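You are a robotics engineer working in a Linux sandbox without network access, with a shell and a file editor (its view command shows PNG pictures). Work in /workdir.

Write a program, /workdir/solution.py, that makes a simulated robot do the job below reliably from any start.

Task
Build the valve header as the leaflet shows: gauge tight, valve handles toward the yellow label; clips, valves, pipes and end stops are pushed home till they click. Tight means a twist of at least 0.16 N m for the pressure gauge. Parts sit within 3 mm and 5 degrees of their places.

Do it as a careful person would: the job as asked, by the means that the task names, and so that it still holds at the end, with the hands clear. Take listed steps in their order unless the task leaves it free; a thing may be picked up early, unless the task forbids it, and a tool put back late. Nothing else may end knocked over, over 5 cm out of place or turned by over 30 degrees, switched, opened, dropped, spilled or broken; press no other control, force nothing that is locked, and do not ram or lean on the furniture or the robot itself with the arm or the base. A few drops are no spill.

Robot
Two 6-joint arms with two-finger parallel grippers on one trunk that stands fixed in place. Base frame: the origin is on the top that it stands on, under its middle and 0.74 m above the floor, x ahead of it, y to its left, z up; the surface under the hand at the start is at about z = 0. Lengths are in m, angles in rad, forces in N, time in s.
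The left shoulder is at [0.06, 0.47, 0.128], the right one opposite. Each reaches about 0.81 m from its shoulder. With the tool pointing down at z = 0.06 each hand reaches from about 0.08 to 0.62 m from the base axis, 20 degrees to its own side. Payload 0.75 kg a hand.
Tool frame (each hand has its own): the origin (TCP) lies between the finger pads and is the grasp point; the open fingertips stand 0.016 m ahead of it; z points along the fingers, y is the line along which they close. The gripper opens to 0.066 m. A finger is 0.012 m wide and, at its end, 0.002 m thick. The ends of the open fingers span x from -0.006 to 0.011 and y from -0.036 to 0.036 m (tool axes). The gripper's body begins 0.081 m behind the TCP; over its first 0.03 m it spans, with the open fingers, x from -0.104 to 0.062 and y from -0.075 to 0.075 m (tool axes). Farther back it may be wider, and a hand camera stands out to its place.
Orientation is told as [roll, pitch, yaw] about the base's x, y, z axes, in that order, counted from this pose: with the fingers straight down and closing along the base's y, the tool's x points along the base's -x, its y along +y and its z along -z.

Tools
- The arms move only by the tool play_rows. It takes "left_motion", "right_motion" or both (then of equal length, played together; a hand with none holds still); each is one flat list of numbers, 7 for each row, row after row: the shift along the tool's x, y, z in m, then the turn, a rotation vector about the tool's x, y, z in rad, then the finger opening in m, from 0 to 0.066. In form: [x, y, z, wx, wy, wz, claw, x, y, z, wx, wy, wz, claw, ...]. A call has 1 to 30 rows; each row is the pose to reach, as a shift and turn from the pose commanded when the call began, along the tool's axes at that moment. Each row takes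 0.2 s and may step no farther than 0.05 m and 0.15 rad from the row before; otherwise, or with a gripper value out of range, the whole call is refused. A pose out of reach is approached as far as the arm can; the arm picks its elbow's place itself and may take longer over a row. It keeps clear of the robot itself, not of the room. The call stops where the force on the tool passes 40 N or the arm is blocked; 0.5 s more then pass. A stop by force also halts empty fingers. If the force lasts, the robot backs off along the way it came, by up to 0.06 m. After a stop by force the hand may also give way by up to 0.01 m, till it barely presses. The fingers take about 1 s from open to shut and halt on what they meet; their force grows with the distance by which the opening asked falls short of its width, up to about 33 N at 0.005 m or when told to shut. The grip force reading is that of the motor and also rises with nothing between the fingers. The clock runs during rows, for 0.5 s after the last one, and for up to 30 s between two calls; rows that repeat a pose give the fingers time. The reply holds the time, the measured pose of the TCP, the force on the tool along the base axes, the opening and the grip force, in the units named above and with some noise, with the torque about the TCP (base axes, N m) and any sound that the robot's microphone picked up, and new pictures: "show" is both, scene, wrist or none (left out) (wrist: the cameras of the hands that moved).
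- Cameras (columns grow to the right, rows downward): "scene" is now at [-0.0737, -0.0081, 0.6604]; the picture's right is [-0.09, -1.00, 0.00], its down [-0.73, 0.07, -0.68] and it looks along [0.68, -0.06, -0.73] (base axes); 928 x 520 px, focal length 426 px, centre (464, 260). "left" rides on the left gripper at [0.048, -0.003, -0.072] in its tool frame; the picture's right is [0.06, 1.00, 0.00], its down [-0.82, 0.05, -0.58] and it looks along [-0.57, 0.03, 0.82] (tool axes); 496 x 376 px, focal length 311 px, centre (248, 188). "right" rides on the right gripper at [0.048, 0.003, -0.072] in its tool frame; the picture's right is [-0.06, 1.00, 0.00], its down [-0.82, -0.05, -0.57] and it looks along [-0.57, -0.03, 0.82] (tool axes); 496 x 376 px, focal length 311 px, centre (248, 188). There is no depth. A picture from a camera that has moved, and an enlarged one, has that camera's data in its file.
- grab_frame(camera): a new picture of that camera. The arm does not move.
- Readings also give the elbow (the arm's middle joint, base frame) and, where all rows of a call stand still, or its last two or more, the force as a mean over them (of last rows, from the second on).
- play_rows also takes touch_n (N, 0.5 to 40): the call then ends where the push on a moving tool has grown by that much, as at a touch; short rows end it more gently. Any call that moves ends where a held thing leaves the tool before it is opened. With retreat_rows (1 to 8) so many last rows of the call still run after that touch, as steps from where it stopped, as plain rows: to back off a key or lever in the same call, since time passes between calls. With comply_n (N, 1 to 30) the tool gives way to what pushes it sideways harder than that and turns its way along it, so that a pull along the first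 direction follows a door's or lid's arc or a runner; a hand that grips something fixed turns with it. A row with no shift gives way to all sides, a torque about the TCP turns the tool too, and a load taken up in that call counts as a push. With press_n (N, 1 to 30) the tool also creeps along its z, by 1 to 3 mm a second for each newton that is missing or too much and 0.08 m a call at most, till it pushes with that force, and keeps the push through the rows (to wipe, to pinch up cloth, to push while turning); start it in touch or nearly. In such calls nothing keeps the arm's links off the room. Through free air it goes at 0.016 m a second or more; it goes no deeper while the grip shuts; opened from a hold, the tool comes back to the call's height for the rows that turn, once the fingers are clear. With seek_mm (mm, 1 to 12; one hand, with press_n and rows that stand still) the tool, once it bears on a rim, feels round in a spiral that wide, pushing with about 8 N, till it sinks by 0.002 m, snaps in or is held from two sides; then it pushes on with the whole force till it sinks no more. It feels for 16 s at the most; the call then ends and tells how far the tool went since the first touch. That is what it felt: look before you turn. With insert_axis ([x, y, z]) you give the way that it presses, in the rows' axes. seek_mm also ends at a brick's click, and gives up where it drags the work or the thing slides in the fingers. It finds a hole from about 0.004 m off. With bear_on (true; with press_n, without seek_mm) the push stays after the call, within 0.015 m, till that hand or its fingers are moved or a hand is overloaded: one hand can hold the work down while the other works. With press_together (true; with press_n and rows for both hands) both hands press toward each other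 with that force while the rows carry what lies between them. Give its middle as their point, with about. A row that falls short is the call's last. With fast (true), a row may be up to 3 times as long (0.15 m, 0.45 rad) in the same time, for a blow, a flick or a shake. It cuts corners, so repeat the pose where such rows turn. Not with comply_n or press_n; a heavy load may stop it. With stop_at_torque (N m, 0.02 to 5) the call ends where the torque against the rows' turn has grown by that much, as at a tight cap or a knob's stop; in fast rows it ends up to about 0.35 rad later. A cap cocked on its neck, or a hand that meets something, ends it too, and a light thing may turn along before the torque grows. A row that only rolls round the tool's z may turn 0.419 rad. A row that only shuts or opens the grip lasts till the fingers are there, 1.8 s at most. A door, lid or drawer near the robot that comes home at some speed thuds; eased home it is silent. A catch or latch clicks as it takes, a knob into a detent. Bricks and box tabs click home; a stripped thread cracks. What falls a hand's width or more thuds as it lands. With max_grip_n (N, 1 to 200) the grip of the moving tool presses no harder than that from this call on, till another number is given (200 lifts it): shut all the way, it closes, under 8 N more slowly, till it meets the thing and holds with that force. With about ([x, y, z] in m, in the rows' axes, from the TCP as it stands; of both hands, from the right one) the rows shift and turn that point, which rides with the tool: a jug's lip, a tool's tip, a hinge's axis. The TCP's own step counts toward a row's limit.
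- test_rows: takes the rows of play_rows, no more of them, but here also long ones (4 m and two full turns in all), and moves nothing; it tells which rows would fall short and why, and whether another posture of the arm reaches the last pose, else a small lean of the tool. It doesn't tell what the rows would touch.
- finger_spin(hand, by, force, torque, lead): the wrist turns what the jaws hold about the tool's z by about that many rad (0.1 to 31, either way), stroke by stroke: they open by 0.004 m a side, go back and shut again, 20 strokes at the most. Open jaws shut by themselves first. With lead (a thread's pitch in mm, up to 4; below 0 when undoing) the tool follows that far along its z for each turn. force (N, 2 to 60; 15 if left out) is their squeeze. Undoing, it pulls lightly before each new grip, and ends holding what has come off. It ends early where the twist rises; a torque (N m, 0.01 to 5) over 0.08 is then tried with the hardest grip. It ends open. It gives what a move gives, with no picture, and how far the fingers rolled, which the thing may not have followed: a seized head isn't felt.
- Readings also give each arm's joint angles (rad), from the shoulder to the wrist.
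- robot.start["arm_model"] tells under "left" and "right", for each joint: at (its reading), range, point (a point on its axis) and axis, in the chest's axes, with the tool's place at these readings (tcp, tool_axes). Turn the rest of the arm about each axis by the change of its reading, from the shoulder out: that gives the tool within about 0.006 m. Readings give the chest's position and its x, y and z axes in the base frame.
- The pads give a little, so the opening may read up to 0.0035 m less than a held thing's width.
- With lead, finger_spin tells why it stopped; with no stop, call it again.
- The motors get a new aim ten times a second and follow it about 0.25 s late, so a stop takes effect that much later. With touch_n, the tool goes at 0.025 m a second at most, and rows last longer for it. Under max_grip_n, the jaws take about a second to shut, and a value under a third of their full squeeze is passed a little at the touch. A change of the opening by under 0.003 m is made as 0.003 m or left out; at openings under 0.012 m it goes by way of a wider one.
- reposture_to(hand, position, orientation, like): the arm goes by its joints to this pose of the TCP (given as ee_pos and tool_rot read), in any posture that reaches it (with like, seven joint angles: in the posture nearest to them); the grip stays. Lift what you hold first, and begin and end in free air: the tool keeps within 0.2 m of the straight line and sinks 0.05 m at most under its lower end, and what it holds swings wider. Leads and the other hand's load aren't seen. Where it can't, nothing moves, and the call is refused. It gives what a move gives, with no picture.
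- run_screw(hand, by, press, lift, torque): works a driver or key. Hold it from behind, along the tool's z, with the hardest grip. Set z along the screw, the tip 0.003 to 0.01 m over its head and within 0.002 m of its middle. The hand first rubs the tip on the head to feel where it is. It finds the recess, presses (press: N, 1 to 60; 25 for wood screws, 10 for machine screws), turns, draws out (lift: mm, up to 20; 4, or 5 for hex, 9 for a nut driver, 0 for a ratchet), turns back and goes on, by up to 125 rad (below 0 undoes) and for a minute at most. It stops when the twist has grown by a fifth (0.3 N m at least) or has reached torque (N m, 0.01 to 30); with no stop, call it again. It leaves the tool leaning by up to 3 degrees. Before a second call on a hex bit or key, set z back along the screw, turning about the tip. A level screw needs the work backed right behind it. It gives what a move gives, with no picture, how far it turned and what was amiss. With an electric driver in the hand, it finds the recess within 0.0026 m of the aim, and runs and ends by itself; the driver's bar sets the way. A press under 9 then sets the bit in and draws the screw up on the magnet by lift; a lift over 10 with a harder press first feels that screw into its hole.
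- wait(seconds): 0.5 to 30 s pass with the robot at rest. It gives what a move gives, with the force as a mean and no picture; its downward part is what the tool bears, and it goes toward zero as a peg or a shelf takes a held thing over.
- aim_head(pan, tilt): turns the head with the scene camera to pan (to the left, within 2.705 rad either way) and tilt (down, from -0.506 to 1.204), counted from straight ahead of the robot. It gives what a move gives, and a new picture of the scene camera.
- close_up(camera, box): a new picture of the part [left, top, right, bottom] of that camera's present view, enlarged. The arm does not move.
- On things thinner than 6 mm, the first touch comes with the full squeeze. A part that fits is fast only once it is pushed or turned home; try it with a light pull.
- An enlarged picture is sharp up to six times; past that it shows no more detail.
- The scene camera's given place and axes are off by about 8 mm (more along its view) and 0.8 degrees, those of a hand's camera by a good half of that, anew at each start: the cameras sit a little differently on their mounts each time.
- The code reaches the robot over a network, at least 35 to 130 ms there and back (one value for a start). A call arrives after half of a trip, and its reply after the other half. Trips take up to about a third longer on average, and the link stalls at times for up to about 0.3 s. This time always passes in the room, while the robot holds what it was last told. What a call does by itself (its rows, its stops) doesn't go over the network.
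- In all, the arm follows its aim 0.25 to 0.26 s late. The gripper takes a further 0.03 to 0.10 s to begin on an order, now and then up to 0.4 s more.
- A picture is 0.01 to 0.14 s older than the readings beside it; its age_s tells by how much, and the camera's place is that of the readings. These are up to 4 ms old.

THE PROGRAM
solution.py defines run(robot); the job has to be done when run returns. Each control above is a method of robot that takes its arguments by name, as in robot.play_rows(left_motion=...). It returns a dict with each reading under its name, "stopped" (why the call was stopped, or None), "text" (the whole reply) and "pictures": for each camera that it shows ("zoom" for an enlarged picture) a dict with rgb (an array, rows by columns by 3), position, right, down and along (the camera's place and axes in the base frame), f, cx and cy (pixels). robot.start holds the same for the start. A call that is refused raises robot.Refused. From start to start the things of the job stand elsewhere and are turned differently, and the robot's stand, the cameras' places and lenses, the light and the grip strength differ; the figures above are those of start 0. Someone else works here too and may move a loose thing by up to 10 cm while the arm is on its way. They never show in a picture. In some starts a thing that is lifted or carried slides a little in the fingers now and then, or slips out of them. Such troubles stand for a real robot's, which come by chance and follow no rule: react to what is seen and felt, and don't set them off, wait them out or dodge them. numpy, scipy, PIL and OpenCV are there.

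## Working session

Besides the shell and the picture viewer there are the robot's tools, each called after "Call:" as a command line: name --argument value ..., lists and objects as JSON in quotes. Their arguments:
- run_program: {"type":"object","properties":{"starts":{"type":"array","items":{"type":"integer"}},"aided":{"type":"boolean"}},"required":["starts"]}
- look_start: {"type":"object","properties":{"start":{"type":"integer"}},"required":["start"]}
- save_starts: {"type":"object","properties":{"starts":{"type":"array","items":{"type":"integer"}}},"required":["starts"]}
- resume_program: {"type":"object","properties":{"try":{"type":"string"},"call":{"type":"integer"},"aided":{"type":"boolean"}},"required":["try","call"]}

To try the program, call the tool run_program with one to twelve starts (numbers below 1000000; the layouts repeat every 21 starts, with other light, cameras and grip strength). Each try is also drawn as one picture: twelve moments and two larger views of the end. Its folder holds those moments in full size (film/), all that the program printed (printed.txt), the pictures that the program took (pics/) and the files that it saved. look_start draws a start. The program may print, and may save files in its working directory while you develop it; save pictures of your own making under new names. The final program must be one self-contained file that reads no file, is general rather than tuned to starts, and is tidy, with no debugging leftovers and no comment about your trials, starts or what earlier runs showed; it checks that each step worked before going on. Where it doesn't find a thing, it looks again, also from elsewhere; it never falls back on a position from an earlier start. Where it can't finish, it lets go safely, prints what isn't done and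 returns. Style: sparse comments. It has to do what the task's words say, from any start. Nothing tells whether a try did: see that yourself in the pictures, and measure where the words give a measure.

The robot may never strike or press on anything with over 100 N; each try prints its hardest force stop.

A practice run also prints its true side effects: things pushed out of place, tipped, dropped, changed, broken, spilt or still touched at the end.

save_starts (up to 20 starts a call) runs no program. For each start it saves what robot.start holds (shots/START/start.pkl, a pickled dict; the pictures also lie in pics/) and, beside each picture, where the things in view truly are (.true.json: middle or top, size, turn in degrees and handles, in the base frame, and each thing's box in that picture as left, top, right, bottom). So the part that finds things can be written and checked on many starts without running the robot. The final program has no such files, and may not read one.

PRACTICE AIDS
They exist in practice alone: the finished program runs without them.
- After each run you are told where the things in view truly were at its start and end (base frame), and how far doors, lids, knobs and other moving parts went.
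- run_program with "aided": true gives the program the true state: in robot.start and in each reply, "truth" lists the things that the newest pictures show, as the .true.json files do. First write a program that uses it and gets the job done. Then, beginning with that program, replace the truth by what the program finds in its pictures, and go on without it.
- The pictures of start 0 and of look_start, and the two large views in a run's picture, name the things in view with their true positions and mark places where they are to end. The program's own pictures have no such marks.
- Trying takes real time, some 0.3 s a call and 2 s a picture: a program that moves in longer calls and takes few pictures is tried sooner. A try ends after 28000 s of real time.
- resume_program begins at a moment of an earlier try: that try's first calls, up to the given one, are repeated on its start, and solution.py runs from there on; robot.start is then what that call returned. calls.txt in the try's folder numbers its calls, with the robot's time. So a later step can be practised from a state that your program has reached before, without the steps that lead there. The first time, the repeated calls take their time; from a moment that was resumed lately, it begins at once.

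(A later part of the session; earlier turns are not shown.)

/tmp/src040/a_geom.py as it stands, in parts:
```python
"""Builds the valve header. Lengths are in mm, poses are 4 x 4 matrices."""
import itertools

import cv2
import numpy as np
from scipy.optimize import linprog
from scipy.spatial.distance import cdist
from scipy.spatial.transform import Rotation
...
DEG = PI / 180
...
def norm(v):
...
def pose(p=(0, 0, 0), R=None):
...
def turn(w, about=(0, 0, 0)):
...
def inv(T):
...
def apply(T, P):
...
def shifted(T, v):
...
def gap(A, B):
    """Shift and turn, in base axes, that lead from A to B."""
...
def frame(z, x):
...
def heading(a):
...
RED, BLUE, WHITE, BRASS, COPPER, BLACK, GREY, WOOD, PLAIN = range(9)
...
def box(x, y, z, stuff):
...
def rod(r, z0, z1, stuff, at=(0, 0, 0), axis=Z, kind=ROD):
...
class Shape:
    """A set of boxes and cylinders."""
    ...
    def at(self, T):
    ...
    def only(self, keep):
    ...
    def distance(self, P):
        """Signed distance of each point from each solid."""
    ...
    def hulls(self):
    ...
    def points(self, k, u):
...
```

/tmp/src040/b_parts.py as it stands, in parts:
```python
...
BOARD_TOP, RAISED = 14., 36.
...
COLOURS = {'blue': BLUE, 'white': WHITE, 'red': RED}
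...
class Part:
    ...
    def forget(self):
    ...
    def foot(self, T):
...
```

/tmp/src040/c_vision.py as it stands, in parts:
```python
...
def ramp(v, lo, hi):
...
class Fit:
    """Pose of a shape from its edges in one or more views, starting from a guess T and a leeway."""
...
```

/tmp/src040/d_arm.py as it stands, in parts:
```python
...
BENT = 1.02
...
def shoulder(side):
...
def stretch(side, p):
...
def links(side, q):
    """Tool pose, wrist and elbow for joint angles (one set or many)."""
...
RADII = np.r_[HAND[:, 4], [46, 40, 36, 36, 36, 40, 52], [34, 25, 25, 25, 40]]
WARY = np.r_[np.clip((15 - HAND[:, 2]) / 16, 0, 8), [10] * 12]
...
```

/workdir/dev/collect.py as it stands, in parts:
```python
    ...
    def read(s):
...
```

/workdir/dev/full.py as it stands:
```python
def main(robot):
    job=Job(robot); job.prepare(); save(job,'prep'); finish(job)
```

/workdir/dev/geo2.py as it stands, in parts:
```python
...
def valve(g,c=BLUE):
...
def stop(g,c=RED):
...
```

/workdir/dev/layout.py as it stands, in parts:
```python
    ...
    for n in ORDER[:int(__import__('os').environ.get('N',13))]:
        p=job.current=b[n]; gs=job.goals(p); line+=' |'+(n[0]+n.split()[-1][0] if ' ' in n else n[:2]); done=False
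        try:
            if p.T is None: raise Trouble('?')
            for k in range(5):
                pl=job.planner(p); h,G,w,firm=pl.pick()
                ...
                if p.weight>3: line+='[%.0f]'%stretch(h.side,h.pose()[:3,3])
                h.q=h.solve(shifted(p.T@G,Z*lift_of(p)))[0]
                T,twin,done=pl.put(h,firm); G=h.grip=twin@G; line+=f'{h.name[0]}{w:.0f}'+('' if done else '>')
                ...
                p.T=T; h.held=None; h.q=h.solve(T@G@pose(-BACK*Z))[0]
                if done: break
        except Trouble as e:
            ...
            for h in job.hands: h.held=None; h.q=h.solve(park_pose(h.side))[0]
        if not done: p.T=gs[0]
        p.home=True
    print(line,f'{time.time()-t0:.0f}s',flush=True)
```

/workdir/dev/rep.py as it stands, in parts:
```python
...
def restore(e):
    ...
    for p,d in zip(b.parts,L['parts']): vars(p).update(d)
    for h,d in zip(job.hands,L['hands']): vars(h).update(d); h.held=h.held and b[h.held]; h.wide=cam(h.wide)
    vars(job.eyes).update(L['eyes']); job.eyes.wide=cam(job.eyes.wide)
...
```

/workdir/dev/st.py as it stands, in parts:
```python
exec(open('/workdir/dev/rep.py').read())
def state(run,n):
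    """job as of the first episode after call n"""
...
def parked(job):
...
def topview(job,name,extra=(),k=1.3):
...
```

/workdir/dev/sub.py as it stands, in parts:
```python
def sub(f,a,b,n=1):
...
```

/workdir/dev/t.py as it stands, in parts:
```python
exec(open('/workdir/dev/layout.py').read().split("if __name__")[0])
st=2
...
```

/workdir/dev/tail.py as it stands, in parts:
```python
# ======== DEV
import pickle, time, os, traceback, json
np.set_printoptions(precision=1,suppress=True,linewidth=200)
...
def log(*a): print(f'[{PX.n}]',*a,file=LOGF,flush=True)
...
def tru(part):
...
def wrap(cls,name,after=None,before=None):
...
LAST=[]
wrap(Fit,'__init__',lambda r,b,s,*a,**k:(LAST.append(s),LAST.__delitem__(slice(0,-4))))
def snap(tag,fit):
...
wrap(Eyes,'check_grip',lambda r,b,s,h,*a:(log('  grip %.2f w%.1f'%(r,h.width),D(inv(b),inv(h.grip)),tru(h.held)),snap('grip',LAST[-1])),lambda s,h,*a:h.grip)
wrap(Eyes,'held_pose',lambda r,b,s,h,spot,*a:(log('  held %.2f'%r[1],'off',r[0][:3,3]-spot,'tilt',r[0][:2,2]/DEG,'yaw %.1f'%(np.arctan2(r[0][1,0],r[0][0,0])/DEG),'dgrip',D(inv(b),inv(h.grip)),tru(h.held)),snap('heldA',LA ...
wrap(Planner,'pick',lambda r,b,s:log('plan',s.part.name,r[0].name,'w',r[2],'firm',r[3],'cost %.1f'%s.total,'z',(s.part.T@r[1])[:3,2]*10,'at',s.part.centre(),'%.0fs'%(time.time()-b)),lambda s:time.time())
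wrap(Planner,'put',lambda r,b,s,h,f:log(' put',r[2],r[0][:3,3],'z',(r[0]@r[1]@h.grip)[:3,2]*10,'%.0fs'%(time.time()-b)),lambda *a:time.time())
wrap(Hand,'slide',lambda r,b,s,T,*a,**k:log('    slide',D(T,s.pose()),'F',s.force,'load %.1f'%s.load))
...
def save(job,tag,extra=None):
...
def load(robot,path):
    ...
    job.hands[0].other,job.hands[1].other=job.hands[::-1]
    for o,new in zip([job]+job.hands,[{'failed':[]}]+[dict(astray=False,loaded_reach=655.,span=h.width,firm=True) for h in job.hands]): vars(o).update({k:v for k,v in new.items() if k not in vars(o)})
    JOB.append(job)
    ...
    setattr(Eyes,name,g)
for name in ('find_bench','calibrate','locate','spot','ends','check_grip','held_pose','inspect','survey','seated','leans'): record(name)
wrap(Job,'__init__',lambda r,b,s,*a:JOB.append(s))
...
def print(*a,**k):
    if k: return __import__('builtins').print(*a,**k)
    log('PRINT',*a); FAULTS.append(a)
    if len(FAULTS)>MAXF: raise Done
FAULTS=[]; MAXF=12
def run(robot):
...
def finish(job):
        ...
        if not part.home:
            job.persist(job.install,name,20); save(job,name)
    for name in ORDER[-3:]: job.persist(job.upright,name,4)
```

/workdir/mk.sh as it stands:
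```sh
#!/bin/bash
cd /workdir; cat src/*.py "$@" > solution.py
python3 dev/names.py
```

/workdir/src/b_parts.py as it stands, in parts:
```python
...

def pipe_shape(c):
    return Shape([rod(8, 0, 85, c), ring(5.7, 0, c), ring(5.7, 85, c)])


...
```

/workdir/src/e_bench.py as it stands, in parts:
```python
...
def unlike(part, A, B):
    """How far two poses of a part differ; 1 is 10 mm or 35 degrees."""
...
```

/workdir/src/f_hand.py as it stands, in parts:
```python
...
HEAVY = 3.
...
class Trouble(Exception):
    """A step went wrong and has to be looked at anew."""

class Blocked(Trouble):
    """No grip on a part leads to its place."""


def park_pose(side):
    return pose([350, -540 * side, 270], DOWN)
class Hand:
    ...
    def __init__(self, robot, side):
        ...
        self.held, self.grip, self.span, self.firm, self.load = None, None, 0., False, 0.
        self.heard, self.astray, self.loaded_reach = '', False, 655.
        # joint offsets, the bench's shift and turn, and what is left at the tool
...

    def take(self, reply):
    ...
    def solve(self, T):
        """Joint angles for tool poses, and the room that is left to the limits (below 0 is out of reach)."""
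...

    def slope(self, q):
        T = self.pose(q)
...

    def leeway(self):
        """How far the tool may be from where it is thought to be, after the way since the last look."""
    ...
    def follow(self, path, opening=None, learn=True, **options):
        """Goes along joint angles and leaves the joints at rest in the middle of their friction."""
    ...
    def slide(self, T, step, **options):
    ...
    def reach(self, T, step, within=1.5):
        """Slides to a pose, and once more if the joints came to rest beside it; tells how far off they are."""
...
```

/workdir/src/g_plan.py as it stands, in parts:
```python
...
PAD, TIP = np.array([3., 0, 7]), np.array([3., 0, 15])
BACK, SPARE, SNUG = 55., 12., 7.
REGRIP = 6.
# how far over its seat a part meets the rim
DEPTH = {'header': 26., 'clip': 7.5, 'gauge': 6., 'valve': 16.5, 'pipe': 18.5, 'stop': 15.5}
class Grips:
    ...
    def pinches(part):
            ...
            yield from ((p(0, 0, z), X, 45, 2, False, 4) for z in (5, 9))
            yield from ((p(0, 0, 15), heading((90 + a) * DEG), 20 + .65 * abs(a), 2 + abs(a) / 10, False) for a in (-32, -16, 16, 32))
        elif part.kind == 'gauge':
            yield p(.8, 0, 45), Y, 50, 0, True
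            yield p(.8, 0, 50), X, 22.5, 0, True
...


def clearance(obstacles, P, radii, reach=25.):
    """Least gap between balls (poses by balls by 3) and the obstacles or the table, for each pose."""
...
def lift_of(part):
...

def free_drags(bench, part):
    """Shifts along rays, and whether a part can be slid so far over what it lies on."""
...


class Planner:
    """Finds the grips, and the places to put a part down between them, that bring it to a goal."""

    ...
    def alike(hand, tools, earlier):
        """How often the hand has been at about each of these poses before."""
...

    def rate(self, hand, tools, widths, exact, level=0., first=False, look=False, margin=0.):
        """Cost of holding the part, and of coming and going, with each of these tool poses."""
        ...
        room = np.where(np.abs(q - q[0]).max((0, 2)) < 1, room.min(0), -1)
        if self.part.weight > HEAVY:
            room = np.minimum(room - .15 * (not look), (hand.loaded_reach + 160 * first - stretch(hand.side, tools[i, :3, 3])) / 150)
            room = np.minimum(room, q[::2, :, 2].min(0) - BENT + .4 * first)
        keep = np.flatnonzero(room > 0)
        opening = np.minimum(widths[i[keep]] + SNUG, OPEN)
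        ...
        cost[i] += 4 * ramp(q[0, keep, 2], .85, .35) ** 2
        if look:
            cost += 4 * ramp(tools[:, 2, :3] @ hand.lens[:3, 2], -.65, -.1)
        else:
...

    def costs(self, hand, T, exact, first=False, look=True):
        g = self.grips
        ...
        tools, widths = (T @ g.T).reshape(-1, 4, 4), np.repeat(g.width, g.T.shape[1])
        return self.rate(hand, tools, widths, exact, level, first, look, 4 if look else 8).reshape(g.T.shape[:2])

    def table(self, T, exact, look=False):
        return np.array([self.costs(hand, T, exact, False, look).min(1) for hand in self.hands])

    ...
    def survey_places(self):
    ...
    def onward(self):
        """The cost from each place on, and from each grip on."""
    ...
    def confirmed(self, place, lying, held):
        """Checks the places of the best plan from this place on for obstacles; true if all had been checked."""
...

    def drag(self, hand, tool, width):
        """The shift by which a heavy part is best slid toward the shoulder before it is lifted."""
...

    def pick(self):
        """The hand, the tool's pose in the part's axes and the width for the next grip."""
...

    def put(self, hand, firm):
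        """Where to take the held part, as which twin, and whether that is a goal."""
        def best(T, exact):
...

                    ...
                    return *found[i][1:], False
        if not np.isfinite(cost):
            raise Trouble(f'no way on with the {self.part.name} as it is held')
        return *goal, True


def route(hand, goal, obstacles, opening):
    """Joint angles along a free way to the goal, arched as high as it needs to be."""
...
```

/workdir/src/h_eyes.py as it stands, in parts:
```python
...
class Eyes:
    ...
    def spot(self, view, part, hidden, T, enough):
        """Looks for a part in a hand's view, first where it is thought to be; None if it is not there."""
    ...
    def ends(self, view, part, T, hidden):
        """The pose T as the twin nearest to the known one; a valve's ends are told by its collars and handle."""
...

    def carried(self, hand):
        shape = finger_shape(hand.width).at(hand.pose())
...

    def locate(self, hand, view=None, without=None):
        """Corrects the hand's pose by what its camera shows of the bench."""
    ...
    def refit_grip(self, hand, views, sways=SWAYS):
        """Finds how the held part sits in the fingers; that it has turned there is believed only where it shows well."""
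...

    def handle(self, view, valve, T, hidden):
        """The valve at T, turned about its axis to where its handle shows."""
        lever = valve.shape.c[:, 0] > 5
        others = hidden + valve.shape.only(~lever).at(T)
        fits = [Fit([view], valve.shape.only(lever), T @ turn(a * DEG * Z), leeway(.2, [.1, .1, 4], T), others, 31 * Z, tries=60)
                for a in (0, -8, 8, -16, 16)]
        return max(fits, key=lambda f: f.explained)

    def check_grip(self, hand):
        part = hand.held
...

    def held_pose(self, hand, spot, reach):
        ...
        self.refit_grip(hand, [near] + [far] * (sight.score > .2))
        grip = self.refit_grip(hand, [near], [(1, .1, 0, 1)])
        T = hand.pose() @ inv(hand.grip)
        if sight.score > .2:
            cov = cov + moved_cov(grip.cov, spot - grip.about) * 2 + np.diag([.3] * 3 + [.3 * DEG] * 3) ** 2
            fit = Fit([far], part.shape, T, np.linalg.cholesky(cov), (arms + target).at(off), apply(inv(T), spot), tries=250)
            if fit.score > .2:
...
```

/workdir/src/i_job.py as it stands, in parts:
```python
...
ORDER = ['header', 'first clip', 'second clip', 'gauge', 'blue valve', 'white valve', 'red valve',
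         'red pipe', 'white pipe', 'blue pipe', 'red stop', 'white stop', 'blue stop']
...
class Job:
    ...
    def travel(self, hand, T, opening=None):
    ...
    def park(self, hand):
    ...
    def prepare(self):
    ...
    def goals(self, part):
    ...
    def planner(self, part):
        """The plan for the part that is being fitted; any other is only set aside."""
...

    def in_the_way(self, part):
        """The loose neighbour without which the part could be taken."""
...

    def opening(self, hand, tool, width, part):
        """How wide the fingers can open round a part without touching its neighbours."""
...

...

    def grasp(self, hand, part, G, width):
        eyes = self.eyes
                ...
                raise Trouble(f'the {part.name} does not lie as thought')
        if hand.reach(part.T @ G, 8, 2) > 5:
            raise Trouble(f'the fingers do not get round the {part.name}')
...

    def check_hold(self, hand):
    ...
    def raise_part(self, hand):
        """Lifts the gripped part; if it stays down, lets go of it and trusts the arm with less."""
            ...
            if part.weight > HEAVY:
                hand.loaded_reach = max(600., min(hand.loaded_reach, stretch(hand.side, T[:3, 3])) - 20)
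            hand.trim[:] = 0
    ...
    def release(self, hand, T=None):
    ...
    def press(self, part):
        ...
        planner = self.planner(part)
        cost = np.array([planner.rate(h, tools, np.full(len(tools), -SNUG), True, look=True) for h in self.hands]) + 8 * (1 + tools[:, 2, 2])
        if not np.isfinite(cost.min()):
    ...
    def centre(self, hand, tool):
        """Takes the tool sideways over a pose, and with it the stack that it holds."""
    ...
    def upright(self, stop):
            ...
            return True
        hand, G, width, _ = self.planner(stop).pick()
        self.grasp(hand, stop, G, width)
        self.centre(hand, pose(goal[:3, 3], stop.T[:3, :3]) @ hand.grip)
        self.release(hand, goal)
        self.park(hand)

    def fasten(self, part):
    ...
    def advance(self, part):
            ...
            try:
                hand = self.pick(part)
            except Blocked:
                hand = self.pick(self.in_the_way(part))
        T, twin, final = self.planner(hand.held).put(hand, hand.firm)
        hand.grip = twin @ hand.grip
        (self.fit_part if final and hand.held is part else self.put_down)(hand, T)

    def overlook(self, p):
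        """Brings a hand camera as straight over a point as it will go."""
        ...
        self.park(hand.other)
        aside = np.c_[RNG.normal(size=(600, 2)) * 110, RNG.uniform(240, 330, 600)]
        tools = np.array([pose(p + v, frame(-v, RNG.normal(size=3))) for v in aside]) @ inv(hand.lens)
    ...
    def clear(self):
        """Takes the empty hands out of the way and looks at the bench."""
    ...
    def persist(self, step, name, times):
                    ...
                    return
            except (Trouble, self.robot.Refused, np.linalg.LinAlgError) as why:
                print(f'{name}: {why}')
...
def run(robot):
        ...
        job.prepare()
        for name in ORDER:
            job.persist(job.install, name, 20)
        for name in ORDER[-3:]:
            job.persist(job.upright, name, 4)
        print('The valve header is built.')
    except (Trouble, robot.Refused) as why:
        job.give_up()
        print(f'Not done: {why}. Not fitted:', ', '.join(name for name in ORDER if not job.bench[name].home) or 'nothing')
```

```bash
cd /workdir && head -16 src/a_geom.py; cp -r src /tmp/src043; python3 - <<'E'
exec(open('dev/sub.py').read())
import re
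# ---- handle model
sub('b','''def pipe_shape(c):''','''def handle_shape(c):
    """The valve's handle with its rounded edges."""
    edges = [rod(2, 18, 24.2, c, np.array([0, y, z]), X) for y in (-3, 3) for z in (15, 45)]
    return Shape([rod(4.6, 10, 18, BRASS, 30 * Z, X), box((17.1, 25.1), 3.3, (14.5, 45.5), c), box((18, 24.2), 5, (15, 45), c)] + edges)


def pipe_shape(c):''')
s=open('src/h_eyes.py').read()
a=s.index('    def handle(self'); b=s.index('    def check_grip')
s=s[:a]+'''    def handle(self, view, valve, T, hidden):
        """The valve's pose T, turned about its axis to where the handle shows."""
        shape, others = handle_shape(COLOURS[valve.colour]), hidden + valve.shape.only(valve.shape.c[:, 0] < 5).at(T)
        fits = [Fit([view], shape, T @ turn(a * DEG * Z), leeway(.2, [.1, .1, 2], T), others, 31 * Z, False) for a in range(-15, 16, 3)]
        turns = np.array([gap(T, fit.T)[1] @ T[:3, 2] for fit in fits])
        merit = np.array([fit.score for fit in fits]) - .4 * turns ** 2
        return T @ turn(turns[merit.argmax()] * (merit.max() > .08) * Z)

'''+s[b:]
open('src/h_eyes.py','w').write(s)
sub('h','''        grip = self.refit_grip(hand, [near], [(1, .1, 0, 1)])
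        T = hand.pose() @ inv(hand.grip)
''','''        grip = self.refit_grip(hand, [near], [(1, .1, 0, 1)])
        if part.kind == 'valve':
            hand.grip = inv(self.handle(near, part, hand.pose() @ inv(hand.grip), grip.others)) @ hand.pose()
        T = hand.pose() @ inv(hand.grip)
''')
sub('h','''    def carried(self, hand):''','''    def facing(self, hand, valve):
        """Sees from a hand which way a fitted valve faces."""
        self.locate(hand)
        view, hidden = hand.view(valve.centre(), valve.radius), self.carried(hand) + self.bench.shape(valve).near(valve.centre(), 90)
        T = Fit([view], valve.shape, valve.T, leeway(1.2, [1, 1, .1]), hidden, tries=200).T
        valve.T = pose(valve.T[:3, 3], frame(Z, self.handle(view, valve, T, hidden)[:3, 0]))

    def carried(self, hand):''')
# ---- strain
sub('f',"self.heard, self.astray, self.loaded_reach = '', False, 655.","self.heard, self.astray, self.strength = '', False, 558.")
sub('f','''    def slope(self, q):''','''    def strain(self, q):
        """The mean lever with which the arm and a heavy load weigh on the shoulder."""
        T, wrist, _ = links(self.side, q + self.error[:6])
        return (stretch(self.side, T[..., :3, 3]) + 2 * stretch(self.side, wrist)) / 3

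    def slope(self, q):''')
# ---- planner
s=open('src/g_plan.py').read()
a=s.index('def free_drags'); b=s.index('class Planner')
s=s[:a]+'''def drag_way(bench, part, side):
    """Shifts along which the header can be slid toward a shoulder, round what is in the way."""
    shifts = np.mgrid[-200:201:8, -200:201:8, :1].reshape(3, -1).T.astype(float)
    shifts = shifts[np.argsort(np.linalg.norm(shifts, axis=1))]
    near = bench.shape(part)
    near = near.only(near.hulls()[..., 2].max(1) > part.foot(part.T) + 3)
    gaps = clearance(near, apply(part.T, np.outer(np.linspace(-156, 138, 50), Y)) + shifts[:, None], 15.)
    ground = bench.ground(part.centre() + shifts)
    free = (gaps > min(3, gaps[0] - .5)) & (ground == ground[0])
    steps = cdist(shifts[free], shifts[free])
    cost, before = dijkstra((steps < 12) * steps * (1 + 4 * ramp(gaps[free], 10, 3)), indices=0, return_predecessors=True)
    way = [(np.maximum(stretch(side, part.centre() + shifts[free]), 580) + cost / 12).argmin()]
    while way[0]:
        way.insert(0, before[way[0]])
    return shifts[free][way]


Plan = namedtuple('Plan', 'cost part hand grip width firm way', defaults=(None,) * 6)


'''+s[b:]
a=s.index('    def drag(self'); b=s.index('    def put(self')
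s=s[:a]+'''    def first_grips(self, hand, T, load):
        return self.costs(hand, T, True, load) + 2.5 * self.alike(hand, T @ self.grips.T, self.part.failed)

    def lift(self, T):
        """The best plan for lifting the part from a pose."""
        g, first = self.grips, np.array([self.first_grips(hand, T, LIFT) for hand in self.hands])
        held = self.finish + self.own
        if np.isfinite(first.min()) and (first.min(2) + held).min() > REGRIP + 1:
            self.survey_places()
            while self.places:
                lying, held = self.onward()
                h, c = np.unravel_index((first.min(2) + held).argmin(), held.shape)
                via = self.tables[:, h, c] + lying
                if self.finish[h, c] <= via.min() or self.confirmed(via.argmin(), lying, held):
                    break
        total = first + held[..., None]
        h, c, t = np.unravel_index(total.argmin(), total.shape)
        return Plan(total.min(), self.part, self.hands[h], g.T[c, t], g.width[c], g.firm[c])

    def drag(self, hand):
        """The best plan that begins with this hand sliding the part toward its shoulder."""
        g, part, plans = self.grips, self.part, [Plan(np.inf)]
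        way, first = drag_way(self.bench, part, hand.side), self.first_grips(hand, part.T, SLIDE)
        far = stretch(hand.side, part.centre() + way)
        for c, t in np.argwhere(np.isfinite(first)):
            q, room = hand.solve(np.array([shifted(part.T @ g.T[c, t], v) for v in way]))
            gaps = clearance(self.obstacles, hand.points(q, g.width[c]), RADII + WARY, 1)
            n = np.logical_and.accumulate((room > min(room[0], .08) - .02) & (gaps > gaps[0] - 1)).sum()
            if far[n - 1] < far[0] - 12:
                plans.append(Plan(first[c, t] + far[n - 1] / 8, part, hand, g.T[c, t], g.width[c], False, way[1:n]))
        best = min(plans, key=lambda plan: plan.cost)
        if best.way is None:
            return best
        left = far[len(best.way)]
        return best._replace(cost=2 + (best.cost - left / 8) / 2 + min(self.lift(shifted(part.T, best.way[-1])).cost, left / 20))

    def pick(self):
        slides = self.part.weight > HEAVY and self.part.foot(self.part.T) < RAISED
        return min([self.lift(self.part.T)] + [self.drag(hand) for hand in self.hands if slides], key=lambda plan: plan.cost)

'''+s[b:]
open('src/g_plan.py','w').write(s)
sub('g','REGRIP = 6.\n','REGRIP, HARD = 6., 20.\nSLIDE, LIFT, PLACE = range(3)\n')
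sub('g','level=0., first=False, look=False, margin=0.):','level=0., purpose=PLACE, margin=0.):')
sub('g','''        if self.part.weight > HEAVY:
            room = np.minimum(room - .15 * (not look), (hand.loaded_reach + 160 * first - stretch(hand.side, tools[i, :3, 3])) / 150)
            room = np.minimum(room, q[::2, :, 2].min(0) - BENT + .4 * first)
''','''        if self.part.weight > HEAVY and purpose != SLIDE:
            room = np.minimum(room - .15 * (purpose == PLACE), (hand.strength - hand.strain(q[2])) / 100)
            room = np.minimum(room, q[::2, :, 2].min(0) - BENT + .2 * (purpose == LIFT))
''')
sub('g','''        if look:
            cost += 4''','''        if purpose != PLACE:
            cost += 4''')
sub('g','def costs(self, hand, T, exact, first=False, look=True):','def costs(self, hand, T, exact, purpose):')
sub('g','level, first, look, 4 if look else 8)','level, purpose, 8 if purpose == PLACE else 4)')
sub('g','''    def table(self, T, exact, look=False):
        return np.array([self.costs(hand, T, exact, False, look).min(1)''','''    def table(self, T, exact):
        return np.array([self.costs(hand, T, exact, PLACE).min(1)''')
sub('g','''        if not np.isfinite(cost):
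            raise Trouble(f'no way on with the {self.part.name} as it is held')
        return *goal, True''','''        return (*goal, True) if np.isfinite(cost) else (*best(self.part.T, False)[1:], False)''')
sub('g','"""Where to take the held part, as which twin, and whether that is a goal."""','"""Where to take the held part (back, if nowhere else), as which twin, and whether that is a goal."""')
sub('g','''            yield from ((p(0, 0, 15), heading((90 + a) * DEG), 20 + .65 * abs(a), 2 + abs(a) / 10, False) for a in (-32, -16, 16, 32))
''','''            yield from ((p(0, 0, 15), heading((90 + a) * DEG), 20 + .65 * abs(a), 2 + abs(a) / 10, False) for a in (-32, -16, 16, 32))
            yield from ((p(15, 0, 15), heading((90 + a) * DEG), 20 + .5 * abs(a), 5 + abs(a) / 10, False, 2) for a in range(-32, 33, 16))
''')
sub('f','''class Blocked(Trouble):
    """No grip on a part leads to its place."""


''','')
# ---- job
s=open('src/i_job.py').read().replace('True, look=True)','True, purpose=LIFT)')
a=s.index('    def in_the_way'); b=s.index('    def opening')
s=s[:a]+'''    def choose(self, part):
        """The plan for the part, or for a loose neighbour without which it is much easier to take."""
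        plan = self.planner(part).pick()
        options = [(plan.cost, plan)]
        loose = [p for p in self.bench.parts if p is not part and not p.home and p.T is not None and plan.cost > HARD]
        skin = apply(part.T, part.skin)
        for rank, other in enumerate(sorted(loose, key=lambda p: p.shape.at(p.T).distance(skin).min())[:3]):
            aside, T = self.planner(other).pick(), other.T
            other.T = None
            options.append((REGRIP + aside.cost + min(self.planner(part).pick().cost, 90 + 10 * rank), aside))
            other.T = T
        cost, plan = min(options, key=lambda option: option[0])
        if not np.isfinite(cost):
            raise Trouble(f'the {part.name} cannot be taken as it lies')
        return plan

'''+s[b:]
a=s.index('    def pick(self'); b=s.index('    def grasp')
s=s[:a]+'''    def take(self, plan):
        hand, part = plan.hand, plan.part
        self.park(hand.other)
        part.failed.append((hand.side, part.T @ plan.grip))
        self.grasp(hand, part, plan.grip, plan.width)
        return hand

    def drag(self, plan):
        hand = self.take(plan)
        hand.follow(hand.solve(np.array([shifted(hand.pose(), v) for v in plan.way]))[0])
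        self.release(hand)
        plan.part.failed = []
        self.clear()

    def pick(self, plan):
        hand, part = self.take(plan), plan.part
        self.raise_part(hand)
        self.check_hold(hand)
        hand.firm, part.failed, part.used = plan.firm, [], part.used + [(hand.side, plan.grip)]
        return hand

'''+s[b:]
open('src/i_job.py','w').write(s)
sub('i',"hand.loaded_reach = max(600., min(hand.loaded_reach, stretch(hand.side, T[:3, 3])) - 20)","hand.strength = max(535., min(hand.strength, hand.strain(hand.q)) - 10)")
sub('i','''            try:
                hand = self.pick(part)
            except Blocked:
                hand = self.pick(self.in_the_way(part))
''','''            plan = self.choose(part)
            if plan.way is not None:
                return self.drag(plan)
            hand = self.pick(plan)
''')
sub('i','''        hand, G, width, _ = self.planner(stop).pick()
        self.grasp(hand, stop, G, width)
        self.centre(hand, pose(goal[:3, 3], stop.T[:3, :3]) @ hand.grip)
        self.release(hand, goal)
        self.park(hand)
''','''        hand = self.take_fitted(stop)
        self.centre(hand, pose(goal[:3, 3], stop.T[:3, :3]) @ hand.grip)
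        self.release(hand, goal)
        self.park(hand)

    def square(self, valve):
        """Whether a fitted valve's handle faces the label; if not, the valve is turned on its spigot."""
        goal, hand = self.goals(valve)[0], self.overlook(valve.centre(), 140)
        self.eyes.facing(hand, valve)
        off = gap(valve.T, goal)[1]
        if norm(off) < 3 * DEG:
            return True
        hand = self.take_fitted(valve)
        hand.slide(turn(off, goal[:3, 3]) @ hand.pose(), 3, learn=False)
        self.release(hand, goal)

    def take_fitted(self, part):
        plan = self.planner(part).pick()
        if not np.isfinite(plan.cost):
            raise Trouble('there is no room to take hold of it')
        return self.take(plan)
''')
sub('i','def overlook(self, p):','def overlook(self, p, height=240):')
sub('i','RNG.uniform(240, 330, 600)]','RNG.uniform(height, height + 90, 600)]')
sub('i','''        for name in ORDER:
            job.persist(job.install, name, 20)
        for name in ORDER[-3:]:
            job.persist(job.upright, name, 4)
''','''        for name in ORDER:
            job.persist(job.install, name, 20)
            if 'valve' in name:
                job.persist(job.square, name, 6)
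        for name in ORDER[-3:]:
            job.persist(job.upright, name, 4)
''')
s=open('src/a_geom.py').read()
s=s.replace('import itertools\n','import itertools\nfrom collections import namedtuple\n').replace('from scipy.spatial.distance','from scipy.sparse.csgraph import dijkstra\nfrom scipy.spatial.distance')
open('src/a_geom.py','w').write(s)
t=open('dev/tail.py').read()
a=t.index("wrap(Planner,'pick'"); b=t.index("wrap(Planner,'put'")
t=t[:a]+"wrap(Job,'choose',lambda r,b,s,p:log('plan',r.part.name,r.hand.name,'w',r.width,'firm',r.firm,'cost %.1f'%r.cost,'z',(r.part.T@r.grip)[:3,2]*10,'at',r.part.centre(),r.way is not None and r.way[-1],'%.0fs'%(time.time()-b)),lambda s,p:time.time())\nwrap(Eyes,'facing',lambda r,b,s,h,v:(log('NOTE facing',v.name,'%.1f'%(gap(s.bench['header'].T,v.T)[1][2]/DEG),'%.2f %.2f'%(LAST[-12].score,max(f.score for f in LAST[-11:])),tru(v)),snap('face',max(LAST[-11:],key=lambda f:f.score))))\n"+t[b:]
t=t.replace('slice(0,-4)','slice(0,-16)').replace("loaded_reach=655.","strength=558.").replace("'seated','leans'):","'seated','leans','facing'):")
t=t.replace("snap('heldA',LAST[-2])","snap('heldA',LAST[-2-11*(h.held.kind=='valve')])")
open('dev/tail.py','w').write(t)
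t=open('dev/full.py').read().replace("save(job,name)\n","save(job,name)\n            if 'valve' in name: job.persist(job.square,name,6)\n"); open('dev/full.py','w').write(t)
t=open('dev/rep.py').read().replace("h.held=h.held and b[h.held];","h.held=h.held and b[h.held];"); open('dev/rep.py','w').write(t)
t=open('dev/layout.py').read()
a=t.index("            for k in range(5):"); b=t.index("                h.q=h.solve(shifted(p.T@G,Z*lift_of(p)))[0]")
t=t[:a]+'''            main=p
            for k in range(9):
                P=job.choose(main); p=P.part; h,G,w,firm=P.hand,P.grip,P.width,P.firm; pl=job.planner(p)
                if k==0: line+=f' {P.cost:.0f}:'
                if p is not main: line+='<'+p.name+'>'
                h.q=route(h,h.solve(p.T@G@pose(-BACK*Z))[0],b.shape(),w+SPARE)[-1]
                if P.way is not None:
                    p.T=shifted(p.T,P.way[-1]); line+='%sdrag(%.0f %.0f)'%(h.name[0],*P.way[-1][:2]); h.q=h.solve(park_pose(h.side))[0]; continue
                h.grip,h.width,h.held=G,w,p; h.q=h.solve(p.T@G)[0]; h.load=p.weight
                if p.weight>3: line+='[%.0f]'%h.strain(h.q)
'''+t[b:]
t=t.replace("if done: break","done=done and p is main\n                if done: break").replace("        if not done: p.T=gs[0]","        p=main\n        if not done: p.T=gs[0]").replace("p=job.current=b[n];","main=p=job.current=b[n];")
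open('dev/layout.py','w').write(t)
E
./mk.sh dev/tail.py dev/full.py; (N=2 python3 dev/layout.py 0 1 2 3 4 5 6 7 8 9 10 > /tmp/l0 2>&1 & N=2 python3 dev/layout.py 11 12 13 14 15 16 17 18 19 20 > /tmp/l1 2>&1; wait); cat /tmp/l0 /tmp/l1
```

```text
"""Builds the valve header. Lengths are in mm, poses are 4 x 4 matrices."""
import itertools

import cv2
import numpy as np
from scipy.optimize import linprog
from scipy.spatial.distance import cdist
from scipy.spatial.transform import Rotation

PI = np.pi
DEG = PI / 180
X, Y, Z = np.eye(3)
RNG = np.random.default_rng(0)


# ---------------------------------------------------------------- geometry
0 my50 |he 6:ldrag(-64 64)[536]l25(z119 to 425 50)/34/1.4 |fc 0:l45/11/1.6 7s
1 my-50 |he 15:rdrag(0 -160)rdrag(-16 -8)[540]r16(z288 to 425 -50)/45/1.2 |fc 11:l30>l45/11/1.2 21s
2 my50 |he 6:ldrag(-64 64)[536]l25(z119 to 425 50)/34/1.4 |fc 3:l45/23/1.7 6s
3 my-50 |he 17:rdrag(-80 -80)[532]r16>(z222 to 523 -480)[407]r25(z119 to 425 -50)/23/1.3 |fc 1:l45/0/1.0 9s
4 my50 |he 9:rdrag(-24 -200)[508]r16(z141 to 425 50)/45/1.4 |fc 0:l45/0/1.4 6s
5 my50 |he 6:ldrag(-64 64)[536]l25(z119 to 425 50)/34/1.4 |fc 0:l45/0/1.5 7s
6 my-50 |he 16:rdrag(-48 -144)[526]r16>(z250 to 543 -479)[432]r25(z117 to 425 -50)/23/1.3 |fc 0:l45/11/1.2 9s
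7 my50 |he 10:rdrag(0 -200)[530]r16(z141 to 425 50)/45/1.4 |fc 4:l45/34/1.8 7s
8 my50 |he 6:ldrag(-64 64)[536]l25(z119 to 425 50)/34/1.4 |fc 8:l20>l45/0/1.4 13s
9 my50 |he 9:rdrag(-24 -200)[508]r16(z141 to 425 50)/45/1.4 |fc 0:l45/0/1.4 6s
10 my50 |he 24:rdrag(-120 -56)[536]r16>(z229 to 523 -381)[385]r16(z308 to 425 50)/45/1.4 |fc 8:l20>l45/0/1.4 25s
11 my50 |he 6:ldrag(-64 64)[536]l25(z119 to 425 50)/34/1.4 |fc 0:l45/11/1.6 7s
12 my-50 |he 21:rdrag(-32 -200)[544]r16>(z231 to 543 -481)[424]r25(z259 to 425 -50)/23/1.3 |fc 1:l45/23/1.4 19s
13 my50 |he 8:rdrag(-64 -96)[521]r16(z140 to 425 50)/45/1.3 |fc 0:l45/11/1.6 6s
14 my50 |he 6:ldrag(-64 64)[536]l25(z119 to 425 50)/34/1.4 |fc 16:l30>l45/0/1.4 14s
15 my0 |he 9:rdrag(-8 -184)[511]r16(z141 to 425 0)/45/1.6 |fc 2:l45/11/1.4 6s
16 my50 |he 12:ldrag(-8 48)[540]l16(z143 to 425 50)/56/1.7 |fc 10:l30>l45/0/1.4 13s
17 my-50 |he 19:rdrag(-56 -128)[528]r16>(z231 to 543 -481)[424]r25(z259 to 425 -50)/23/1.3 |fc 1:l45/23/1.4 8s
18 my0 |he 7:rdrag(-72 -120)[526]r16(z143 to 425 0)/23/1.3 |fc 1:l45/11/1.4 6s
19 my50 |he 5:ldrag(-32 64)[521]l25(z118 to 425 50)/34/1.4 |fc 0:l45/0/1.4 6s
20 my50 |he 16:ldrag(-56 16)[523]l16>(z272 to 517 481)[408]l25(z230 to 425 50)/23/1.3 |fc 0:l45/11/1.6 9s
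```

```bash
cd /workdir && python3 - <<'E'
exec(open('dev/sub.py').read())
sub('g','''    """Shifts along which the header can be slid toward a shoulder, round what is in the way."""''','''    """Shifts along which the header can be slid toward a shoulder, round what is in the way, and the toll up to each."""''')
sub('g','    return shifts[free][way]\n','    return shifts[free][way], cost[way] / 80\n')
sub('g','''        way, first = drag_way(self.bench, part, hand.side), self.first_grips(hand, part.T, SLIDE)
''','''        (way, toll), first = drag_way(self.bench, part, hand.side), self.first_grips(hand, part.T, SLIDE)
''')
s=open('src/g_plan.py').read()
a=s.index("            if far[n - 1] < far[0] - 12:"); b=s.index('    def pick(self)')
s=s[:a]+'''            if far[n - 1] < far[0] - 12:
                plans.append(Plan(1 + first[c, t] / 2 + toll[n - 1], part, hand, g.T[c, t], g.width[c], False, way[1:n]))
        if not plans:
            return Plan(np.inf)
        best = min(plans, key=lambda plan: plan.cost + far[len(plan.way)] / 12)
        return best._replace(cost=best.cost + min(self.lift(shifted(part.T, best.way[-1])).cost, far[len(best.way)] / 20))

'''+s[b:]
s=s.replace("g, part, plans = self.grips, self.part, [Plan(np.inf)]","g, part, plans = self.grips, self.part, []")
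open('src/g_plan.py','w').write(s)
E
cat > /tmp/a.py <<'E'
exec(open('/workdir/dev/st.py').read())
ims=[]
for run,n,name in (('043_start57',30,'header'),('043_start54',32,'header'),('043_start56',78,'first clip')):
    job=parked(state(run,n)); part=job.current=job.bench[name]; part.failed=[]
    for h in job.hands: h.strength=558.
    t=time.time(); P=job.choose(part); print(run,P.part.name,P.hand.name,'w',P.width,'cost %.1f'%P.cost,(P.part.T@P.grip)[:3,2],apply(P.grip,PAD),P.way is not None and P.way[-1],'%.0fs'%(time.time()-t))
    if name=='header':
        pl=job.planner(part); print('  ',pl.lift(part.T).cost,[(round(d.cost,1),d.way is not None and d.way[-1]) for d in (pl.drag(h) for h in job.hands)])
        ims.append(topview(job,'/tmp/x.png',[P.part.shape.at(shifted(P.part.T,P.way[-1]))] if P.way is not None else [])[:560])
cv2.imwrite('/tmp/m.png',np.vstack(ims))
E
python3 /tmp/a.py; cat > dev/x.py <<'E'
def main(robot):
    job,_=load(robot,'/workdir/runs/043_start62/state353.pkl')
    for name in ('blue valve','white valve'): job.persist(job.square,name,6)
    job.persist(job.install,'red valve',20); job.persist(job.square,'red valve',6); job.clear()
E
./mk.sh dev/tail.py dev/full.py dev/x.py
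```

```text
043_start57 header left w 15.8 cost 13.2 [ 0.66 -0.2  -0.72] [  0.  -23.   27.5] [-56.  64.   0.] 2s
   38.007387693324766 [(np.float64(13.2), array([-56.,  64.,   0.])), (np.float64(24.8), array([  0., -32.,   0.]))]
043_start54 header right w 15.8 cost 22.2 [ 0.84  0.36 -0.4 ] [  0.  -23.   27.5] [ -24. -176.    0.] 14s
   inf [(np.float64(37.2), array([-80.,  24.,   0.])), (np.float64(22.2), array([ -24., -176.,    0.]))]
043_start56 first clip left w 28.0 cost 19.1 [ 0.59 -0.23 -0.78] [-16.6    0.46  16.11] False 4s
```

Call:
resume_program --try "043_start62" --call 353 --aided true

```text
start 62: the program ran to its end; ended at 621 s after 14 calls; force stops 0; side effects: none; picture: runs/044_start62/film.png
truly, at the start (base frame, m): brass header middle [0.566, 0.094, 0.039], turned -85.0 degrees; saddle clip middle [0.558, -0.142, 0.024], turned -71.0 degrees; saddle clip middle [0.607, 0.312, 0.024], turned -72.0 degrees; pressure gauge middle [0.537, 0.349, 0.025], turned -168.0 degrees; red push-fit valve middle [0.59, -0.241, 0.024], turned 162.0 degrees; white push-fit valve middle [0.43, -0.237, 0.024], turned 163.0 degrees; blue push-fit valve middle [0.31, -0.113, 0.02], turned 139.0 degrees; red pipe length middle [0.52, 0.285, 0.057], turned 90.0 degrees; white pipe length middle [0.445, 0.285, 0.057], turned 90.0 degrees; blue pipe length middle [0.37, 0.285, 0.057], turned 90.0 degrees; red end stop middle [0.394, -0.327, 0.011], turned 56.0 degrees; white end stop middle [0.423, 0.454, 0.011], turned 65.0 degrees; blue end stop middle [0.529, -0.354, 0.011], turned 103.0 degrees; header mount middle [0.425, 0.05, 0.042], turned 90.0 degrees; leaflet middle [0.167, 0.099, 0.133], turned 87.0 degrees; valve header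 board middle [0.485, 0.05, 0.016], turned 90.0 degrees
truly, at the end (base frame, m): brass header middle [0.426, 0.04, 0.066], turned 90.0 degrees; saddle clip middle [0.425, -0.075, 0.068], turned -90.0 degrees; saddle clip middle [0.426, 0.175, 0.068], turned -90.0 degrees; pressure gauge middle [0.426, 0.135, 0.107], turned 90.0 degrees; red push-fit valve middle [0.59, -0.241, 0.024], turned 162.0 degrees; white push-fit valve middle [0.432, 0.028, 0.105], turned 102.0 degrees; blue push-fit valve middle [0.433, 0.081, 0.105], turned 90.0 degrees; red pipe length middle [0.52, 0.285, 0.057], turned 90.0 degrees; white pipe length middle [0.445, 0.285, 0.057], turned 90.0 degrees; blue pipe length middle [0.37, 0.285, 0.057], turned 90.0 degrees; red end stop middle [0.394, -0.327, 0.011], turned 56.0 degrees; white end stop middle [0.423, 0.454, 0.011], turned 65.0 degrees; blue end stop middle [0.529, -0.354, 0.011], turned 103.0 degrees; scrap tray middle [0.3, 0.495, 0.013], turned 90.0 degrees
.middle)
  File "solution.py", line 59, in apply
    return np.asarray(P, float) @ T[:3, :3].T + T[:3, 3]
                                  ~^^^^^^^^
TypeError: 'NoneType' object is not subscriptable
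```

```bash
cd /workdir && cut -c1-200 runs/044_start62/log.txt | head -60
```

```text
[356]   locate left 0.45 n307 [-0.3  0.6 -0.6][ 0.2 -0.1  0.3]
[357] NOTE facing blue valve 0.9 0.49 0.14 true[433.  81. 105.] 90.0 0
[359]   locate left 0.39 n260 [-0.6 -0.4 -0.7][-0.1 -0.1 -0. ]
[360] NOTE facing white valve 11.1 0.23 0.18 true[432.  28. 105.] 102.0 0
[363]   locate left 0.39 n474 [-1.   0.1 -0.8][-0.1  0.1  0.3]
[364]   spot white valve False
[364] PRINT white valve: the white valve is not to be seen
[367] Traceback (most recent call last):
  File "solution.py", line 2502, in run
    try: main(PX)
         ~~~~^^^^
  File "solution.py", line 2516, in main
    for name in ('blue valve','white valve'): job.persist(job.square,name,6)
                                              ~~~~~~~~~~~^^^^^^^^^^^^^^^^^^^
  File "solution.py", line 2321, in persist
    if step(self.current):
       ~~~~^^^^^^^^^^^^^^
  File "solution.py", line 2214, in square
    goal, hand = self.goals(valve)[0], self.overlook(valve.centre(), 140)
                                                     ~~~~~~~~~~~~^^
  File "solution.py", line 356, in centre
    return apply(self.T if T is None else T, self.middle)
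  File "solution.py", line 59, in apply
    return np.asarray(P, float) @ T[:3, :3].T + T[:3, 3]
                                  ~^^^^^^^^
TypeError: 'NoneType' object is not subscriptable

[367] END t=621 real=622 robot=20
```

```bash
cd /workdir && python3 - <<'E'
exec(open('dev/sub.py').read())
s=open('src/i_job.py').read()
a=s.index('    def grasp(self'); b=s.index("        if hand.reach(part.T @ G, 8, 2) > 5:")
s=s[:a]+'''    def sight(self, hand, part, enough):
        """Makes sure, by the hand camera, of how a loose part lies."""
        eyes, view = self.eyes, hand.view(part.centre(), part.radius + 12)
        T = eyes.spot(view, part, eyes.carried(hand), part.T, enough)
        if T is None:
            part.missed.append(part.centre())
            part.forget()
            raise Trouble(f'the {part.name} is not to be seen')
        before, part.T = part.T, eyes.ends(view, part, T, eyes.carried(hand))
        if unlike(part, before, part.T) > 1:
            raise Trouble(f'the {part.name} does not lie as thought')

    def grasp(self, hand, part, G, width):
        self.travel(hand, part.T @ G @ pose(-BACK * Z), self.opening(hand, part.T @ G, width, part))
        for back in (BACK, 22):
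            if back < BACK:
                hand.slide(part.T @ G @ pose(-back * Z), 15)
            self.eyes.locate(hand, without=None if part.home else part)
            if not part.home:
                self.sight(hand, part, .75 if back == BACK else .35)
'''+s[b:]
s=s.replace("except (Trouble, self.robot.Refused, np.linalg.LinAlgError) as why:","except Exception as why:")
open('src/i_job.py','w').write(s)
t=open('dev/tail.py').read()
t=t.replace("    log('PRINT',*a); FAULTS.append(a)\n","    log('PRINT',*a); FAULTS.append(a)\n    if sys.exc_info()[0] not in (None,Trouble): log('Traceback BUG',traceback.format_exc())\n").replace("import pickle, time,","import sys, pickle, time,")
open('dev/tail.py','w').write(t)
E
./mk.sh dev/tail.py dev/full.py dev/x.py
```

```text
(no output)
```

Call:
resume_program --try "043_start62" --call 353 --aided true

```text
start 62: the program ran to its end; ended at 777 s after 98 calls; force stops 0; side effects: none; picture: runs/045_start62/film.png
truly, at the start (base frame, m): brass header middle [0.566, 0.094, 0.039], turned -85.0 degrees; saddle clip middle [0.558, -0.142, 0.024], turned -71.0 degrees; saddle clip middle [0.607, 0.312, 0.024], turned -72.0 degrees; pressure gauge middle [0.537, 0.349, 0.025], turned -168.0 degrees; red push-fit valve middle [0.59, -0.241, 0.024], turned 162.0 degrees; white push-fit valve middle [0.43, -0.237, 0.024], turned 163.0 degrees; blue push-fit valve middle [0.31, -0.113, 0.02], turned 139.0 degrees; red pipe length middle [0.52, 0.285, 0.057], turned 90.0 degrees; white pipe length middle [0.445, 0.285, 0.057], turned 90.0 degrees; blue pipe length middle [0.37, 0.285, 0.057], turned 90.0 degrees; red end stop middle [0.394, -0.327, 0.011], turned 56.0 degrees; white end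 stop middle [0.423, 0.454, 0.011], turned 65.0 degrees; blue end stop middle [0.529, -0.354, 0.011], turned 103.0 degrees; header mount middle [0.425, 0.05, 0.042], turned 90.0 degrees; leaflet middle [0.167, 0.099, 0.133], turned 87.0 degrees; valve header board middle [0.485, 0.05, 0.016], turned 90.0 degrees
truly, at the end (base frame, m): brass header middle [0.425, 0.041, 0.066], turned 90.0 degrees; saddle clip middle [0.425, -0.075, 0.068], turned -90.0 degrees; saddle clip middle [0.426, 0.175, 0.068], turned -90.0 degrees; pressure gauge middle [0.426, 0.136, 0.107], turned 90.0 degrees; red push-fit valve middle [0.432, -0.028, 0.105], turned 89.0 degrees; white push-fit valve middle [0.432, 0.027, 0.105], turned 92.0 degrees; blue push-fit valve middle [0.433, 0.082, 0.105], turned 90.0 degrees; red pipe length middle [0.52, 0.285, 0.057], turned 90.0 degrees; white pipe length middle [0.445, 0.285, 0.057], turned 90.0 degrees; blue pipe length middle [0.37, 0.285, 0.057], turned 90.0 degrees; red end stop middle [0.394, -0.327, 0.011], turned 56.0 degrees; white end stop middle [0.423, 0.454, 0.011], turned 65.0 degrees; blue end stop middle [0.529, -0.354, 0.011], turned 103.0 degrees; scrap tray middle [0.3, 0.495, 0.013], turned 90.0 degrees
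```

```bash
cd /workdir && cut -c1-180 runs/045_start62/log.txt | head -24;  grep -E "NOTE|PRINT|held" runs/045_start62/log.txt | cut -c1-180
```

```text
[356]   locate left 0.45 n311 [-0.3  0.6 -0.5][ 0.2 -0.1  0.3]
[357] NOTE facing blue valve 0.9 0.51 0.14 true[433.  81. 105.] 90.0 0
[359]   locate left 0.37 n254 [-0.8 -0.4 -0.7][-0.1 -0.   0. ]
[360] NOTE facing white valve 10.6 0.23 0.17 true[432.  28. 105.] 102.0 0
[363]   locate left 0.42 n452 [-1.1  0.2 -0.8][-0.   0.1  0.3]
[364]     slide [0.4 0.2 2.2][-0.2 -0.2 -0.2] F [-0.9  0.  -1.5] load 0.0
[365]   locate left 0.48 n387 [-0.9  0.1 -0.8][-0.1 -0.   0.1]
[366]     slide [ 0.  -1.2  0.3][ 0.  -0.2  0. ] F [ 2.1 -3.8  0.2] load 0.0
[367]     jaws 0 -> 36.1 32.8
[368]     slide [-0.1  0.1  0.1][0.2 0.1 0.2] F [ 5.  -6.5  1.5] load 0.0
[369]     jaws 49.6 -> 49.3 0.0
[370]     slide [ 0.4  1.  -1.2][0.1 0.1 0.1] F [ 0.6  0.  -0.7] load 0.0
[372]   locate left 0.41 n453 [-0.8 -0.3 -1.1][-0.2  0.1  0.2]
[373] NOTE facing white valve 1.0 0.16 0.21 true[432.  27. 105.] 92.0 0
[373] plan red valve right w 37.3 firm True cost 14.7 z [ 0.2  1.3 -9.9] at [ 590.6 -247.5   25.5] False 7s
[376]   locate right 0.25 n32 [ 0.1  0.6 -0.2][-0.   0.  -0.1]
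[377]   spot red valve [ 1.   0.3 -1.1][ 0.6 -0.7 -0. ]
[377]   ends red valve 0.44 0.35 lead 0.20 [3.  9.5 0.2]
[378]     slide [-0.6 -1.3 -3.5][-0.2  0.3  0.1] F [ 3.1  0.9 -1.9] load 0.0
[379]   locate right 0.16 n22 [-0.3 -0.3 -0.2][-0.1  0.   0. ]
[380]   spot red valve [-0.1 -0.  -0.2][ 0.4 -0.1  0.2]
[380]   ends red valve 0.43 0.36 lead 0.27 [3.  9.5 0.3]
[381]     slide [ 0.9 -0.8 -0. ][ 0.2 -0.1 -0.1] F [8.7 3.2 0.1] load 0.0
[382]     jaws 0 -> 36.1 33.3
[357] NOTE facing blue valve 0.9 0.51 0.14 true[433.  81. 105.] 90.0 0
[360] NOTE facing white valve 10.6 0.23 0.17 true[432.  28. 105.] 102.0 0
[373] NOTE facing white valve 1.0 0.16 0.21 true[432.  27. 105.] 92.0 0
[427]   held 0.44 off [-0.6 -0.7 -3. ] tilt [ 0.6 -0.1] yaw -0.4 dgrip [ 0.2  0.3 -0.2][-0.3  0.   0.4] true[432. -29. 125.] 88.0 1
[430]   held 0.42 off [0.7 0.6 1.7] tilt [-0.1 -1.3] yaw -1.4 dgrip [ 1.3 -0.6  0.7][-0.2  1.5  1.7] true[433. -29. 129.] 88.0 1
[433]   held 0.45 off [ 0.5 -3.  -1.1] tilt [0.1 0.5] yaw 0.1 dgrip [-0.6 -0.1 -0.2][ 0.1 -0.6 -0.1] true[432. -31. 127.] 89.0 1
[434] NOTE feel red valve True 1
[447] NOTE facing red valve 0.3 0.47 0.14 true[432. -28. 105.] 89.0 1
```

```bash
cd /workdir && cat > dev/x.py <<'E'
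def main(robot):
    job=Job(robot); job.prepare(); save(job,'prep')
    for name in ORDER[:2]: job.persist(job.install,name,20); save(job,name)
E
./mk.sh dev/tail.py dev/full.py dev/x.py
```

```text
(no output)
```

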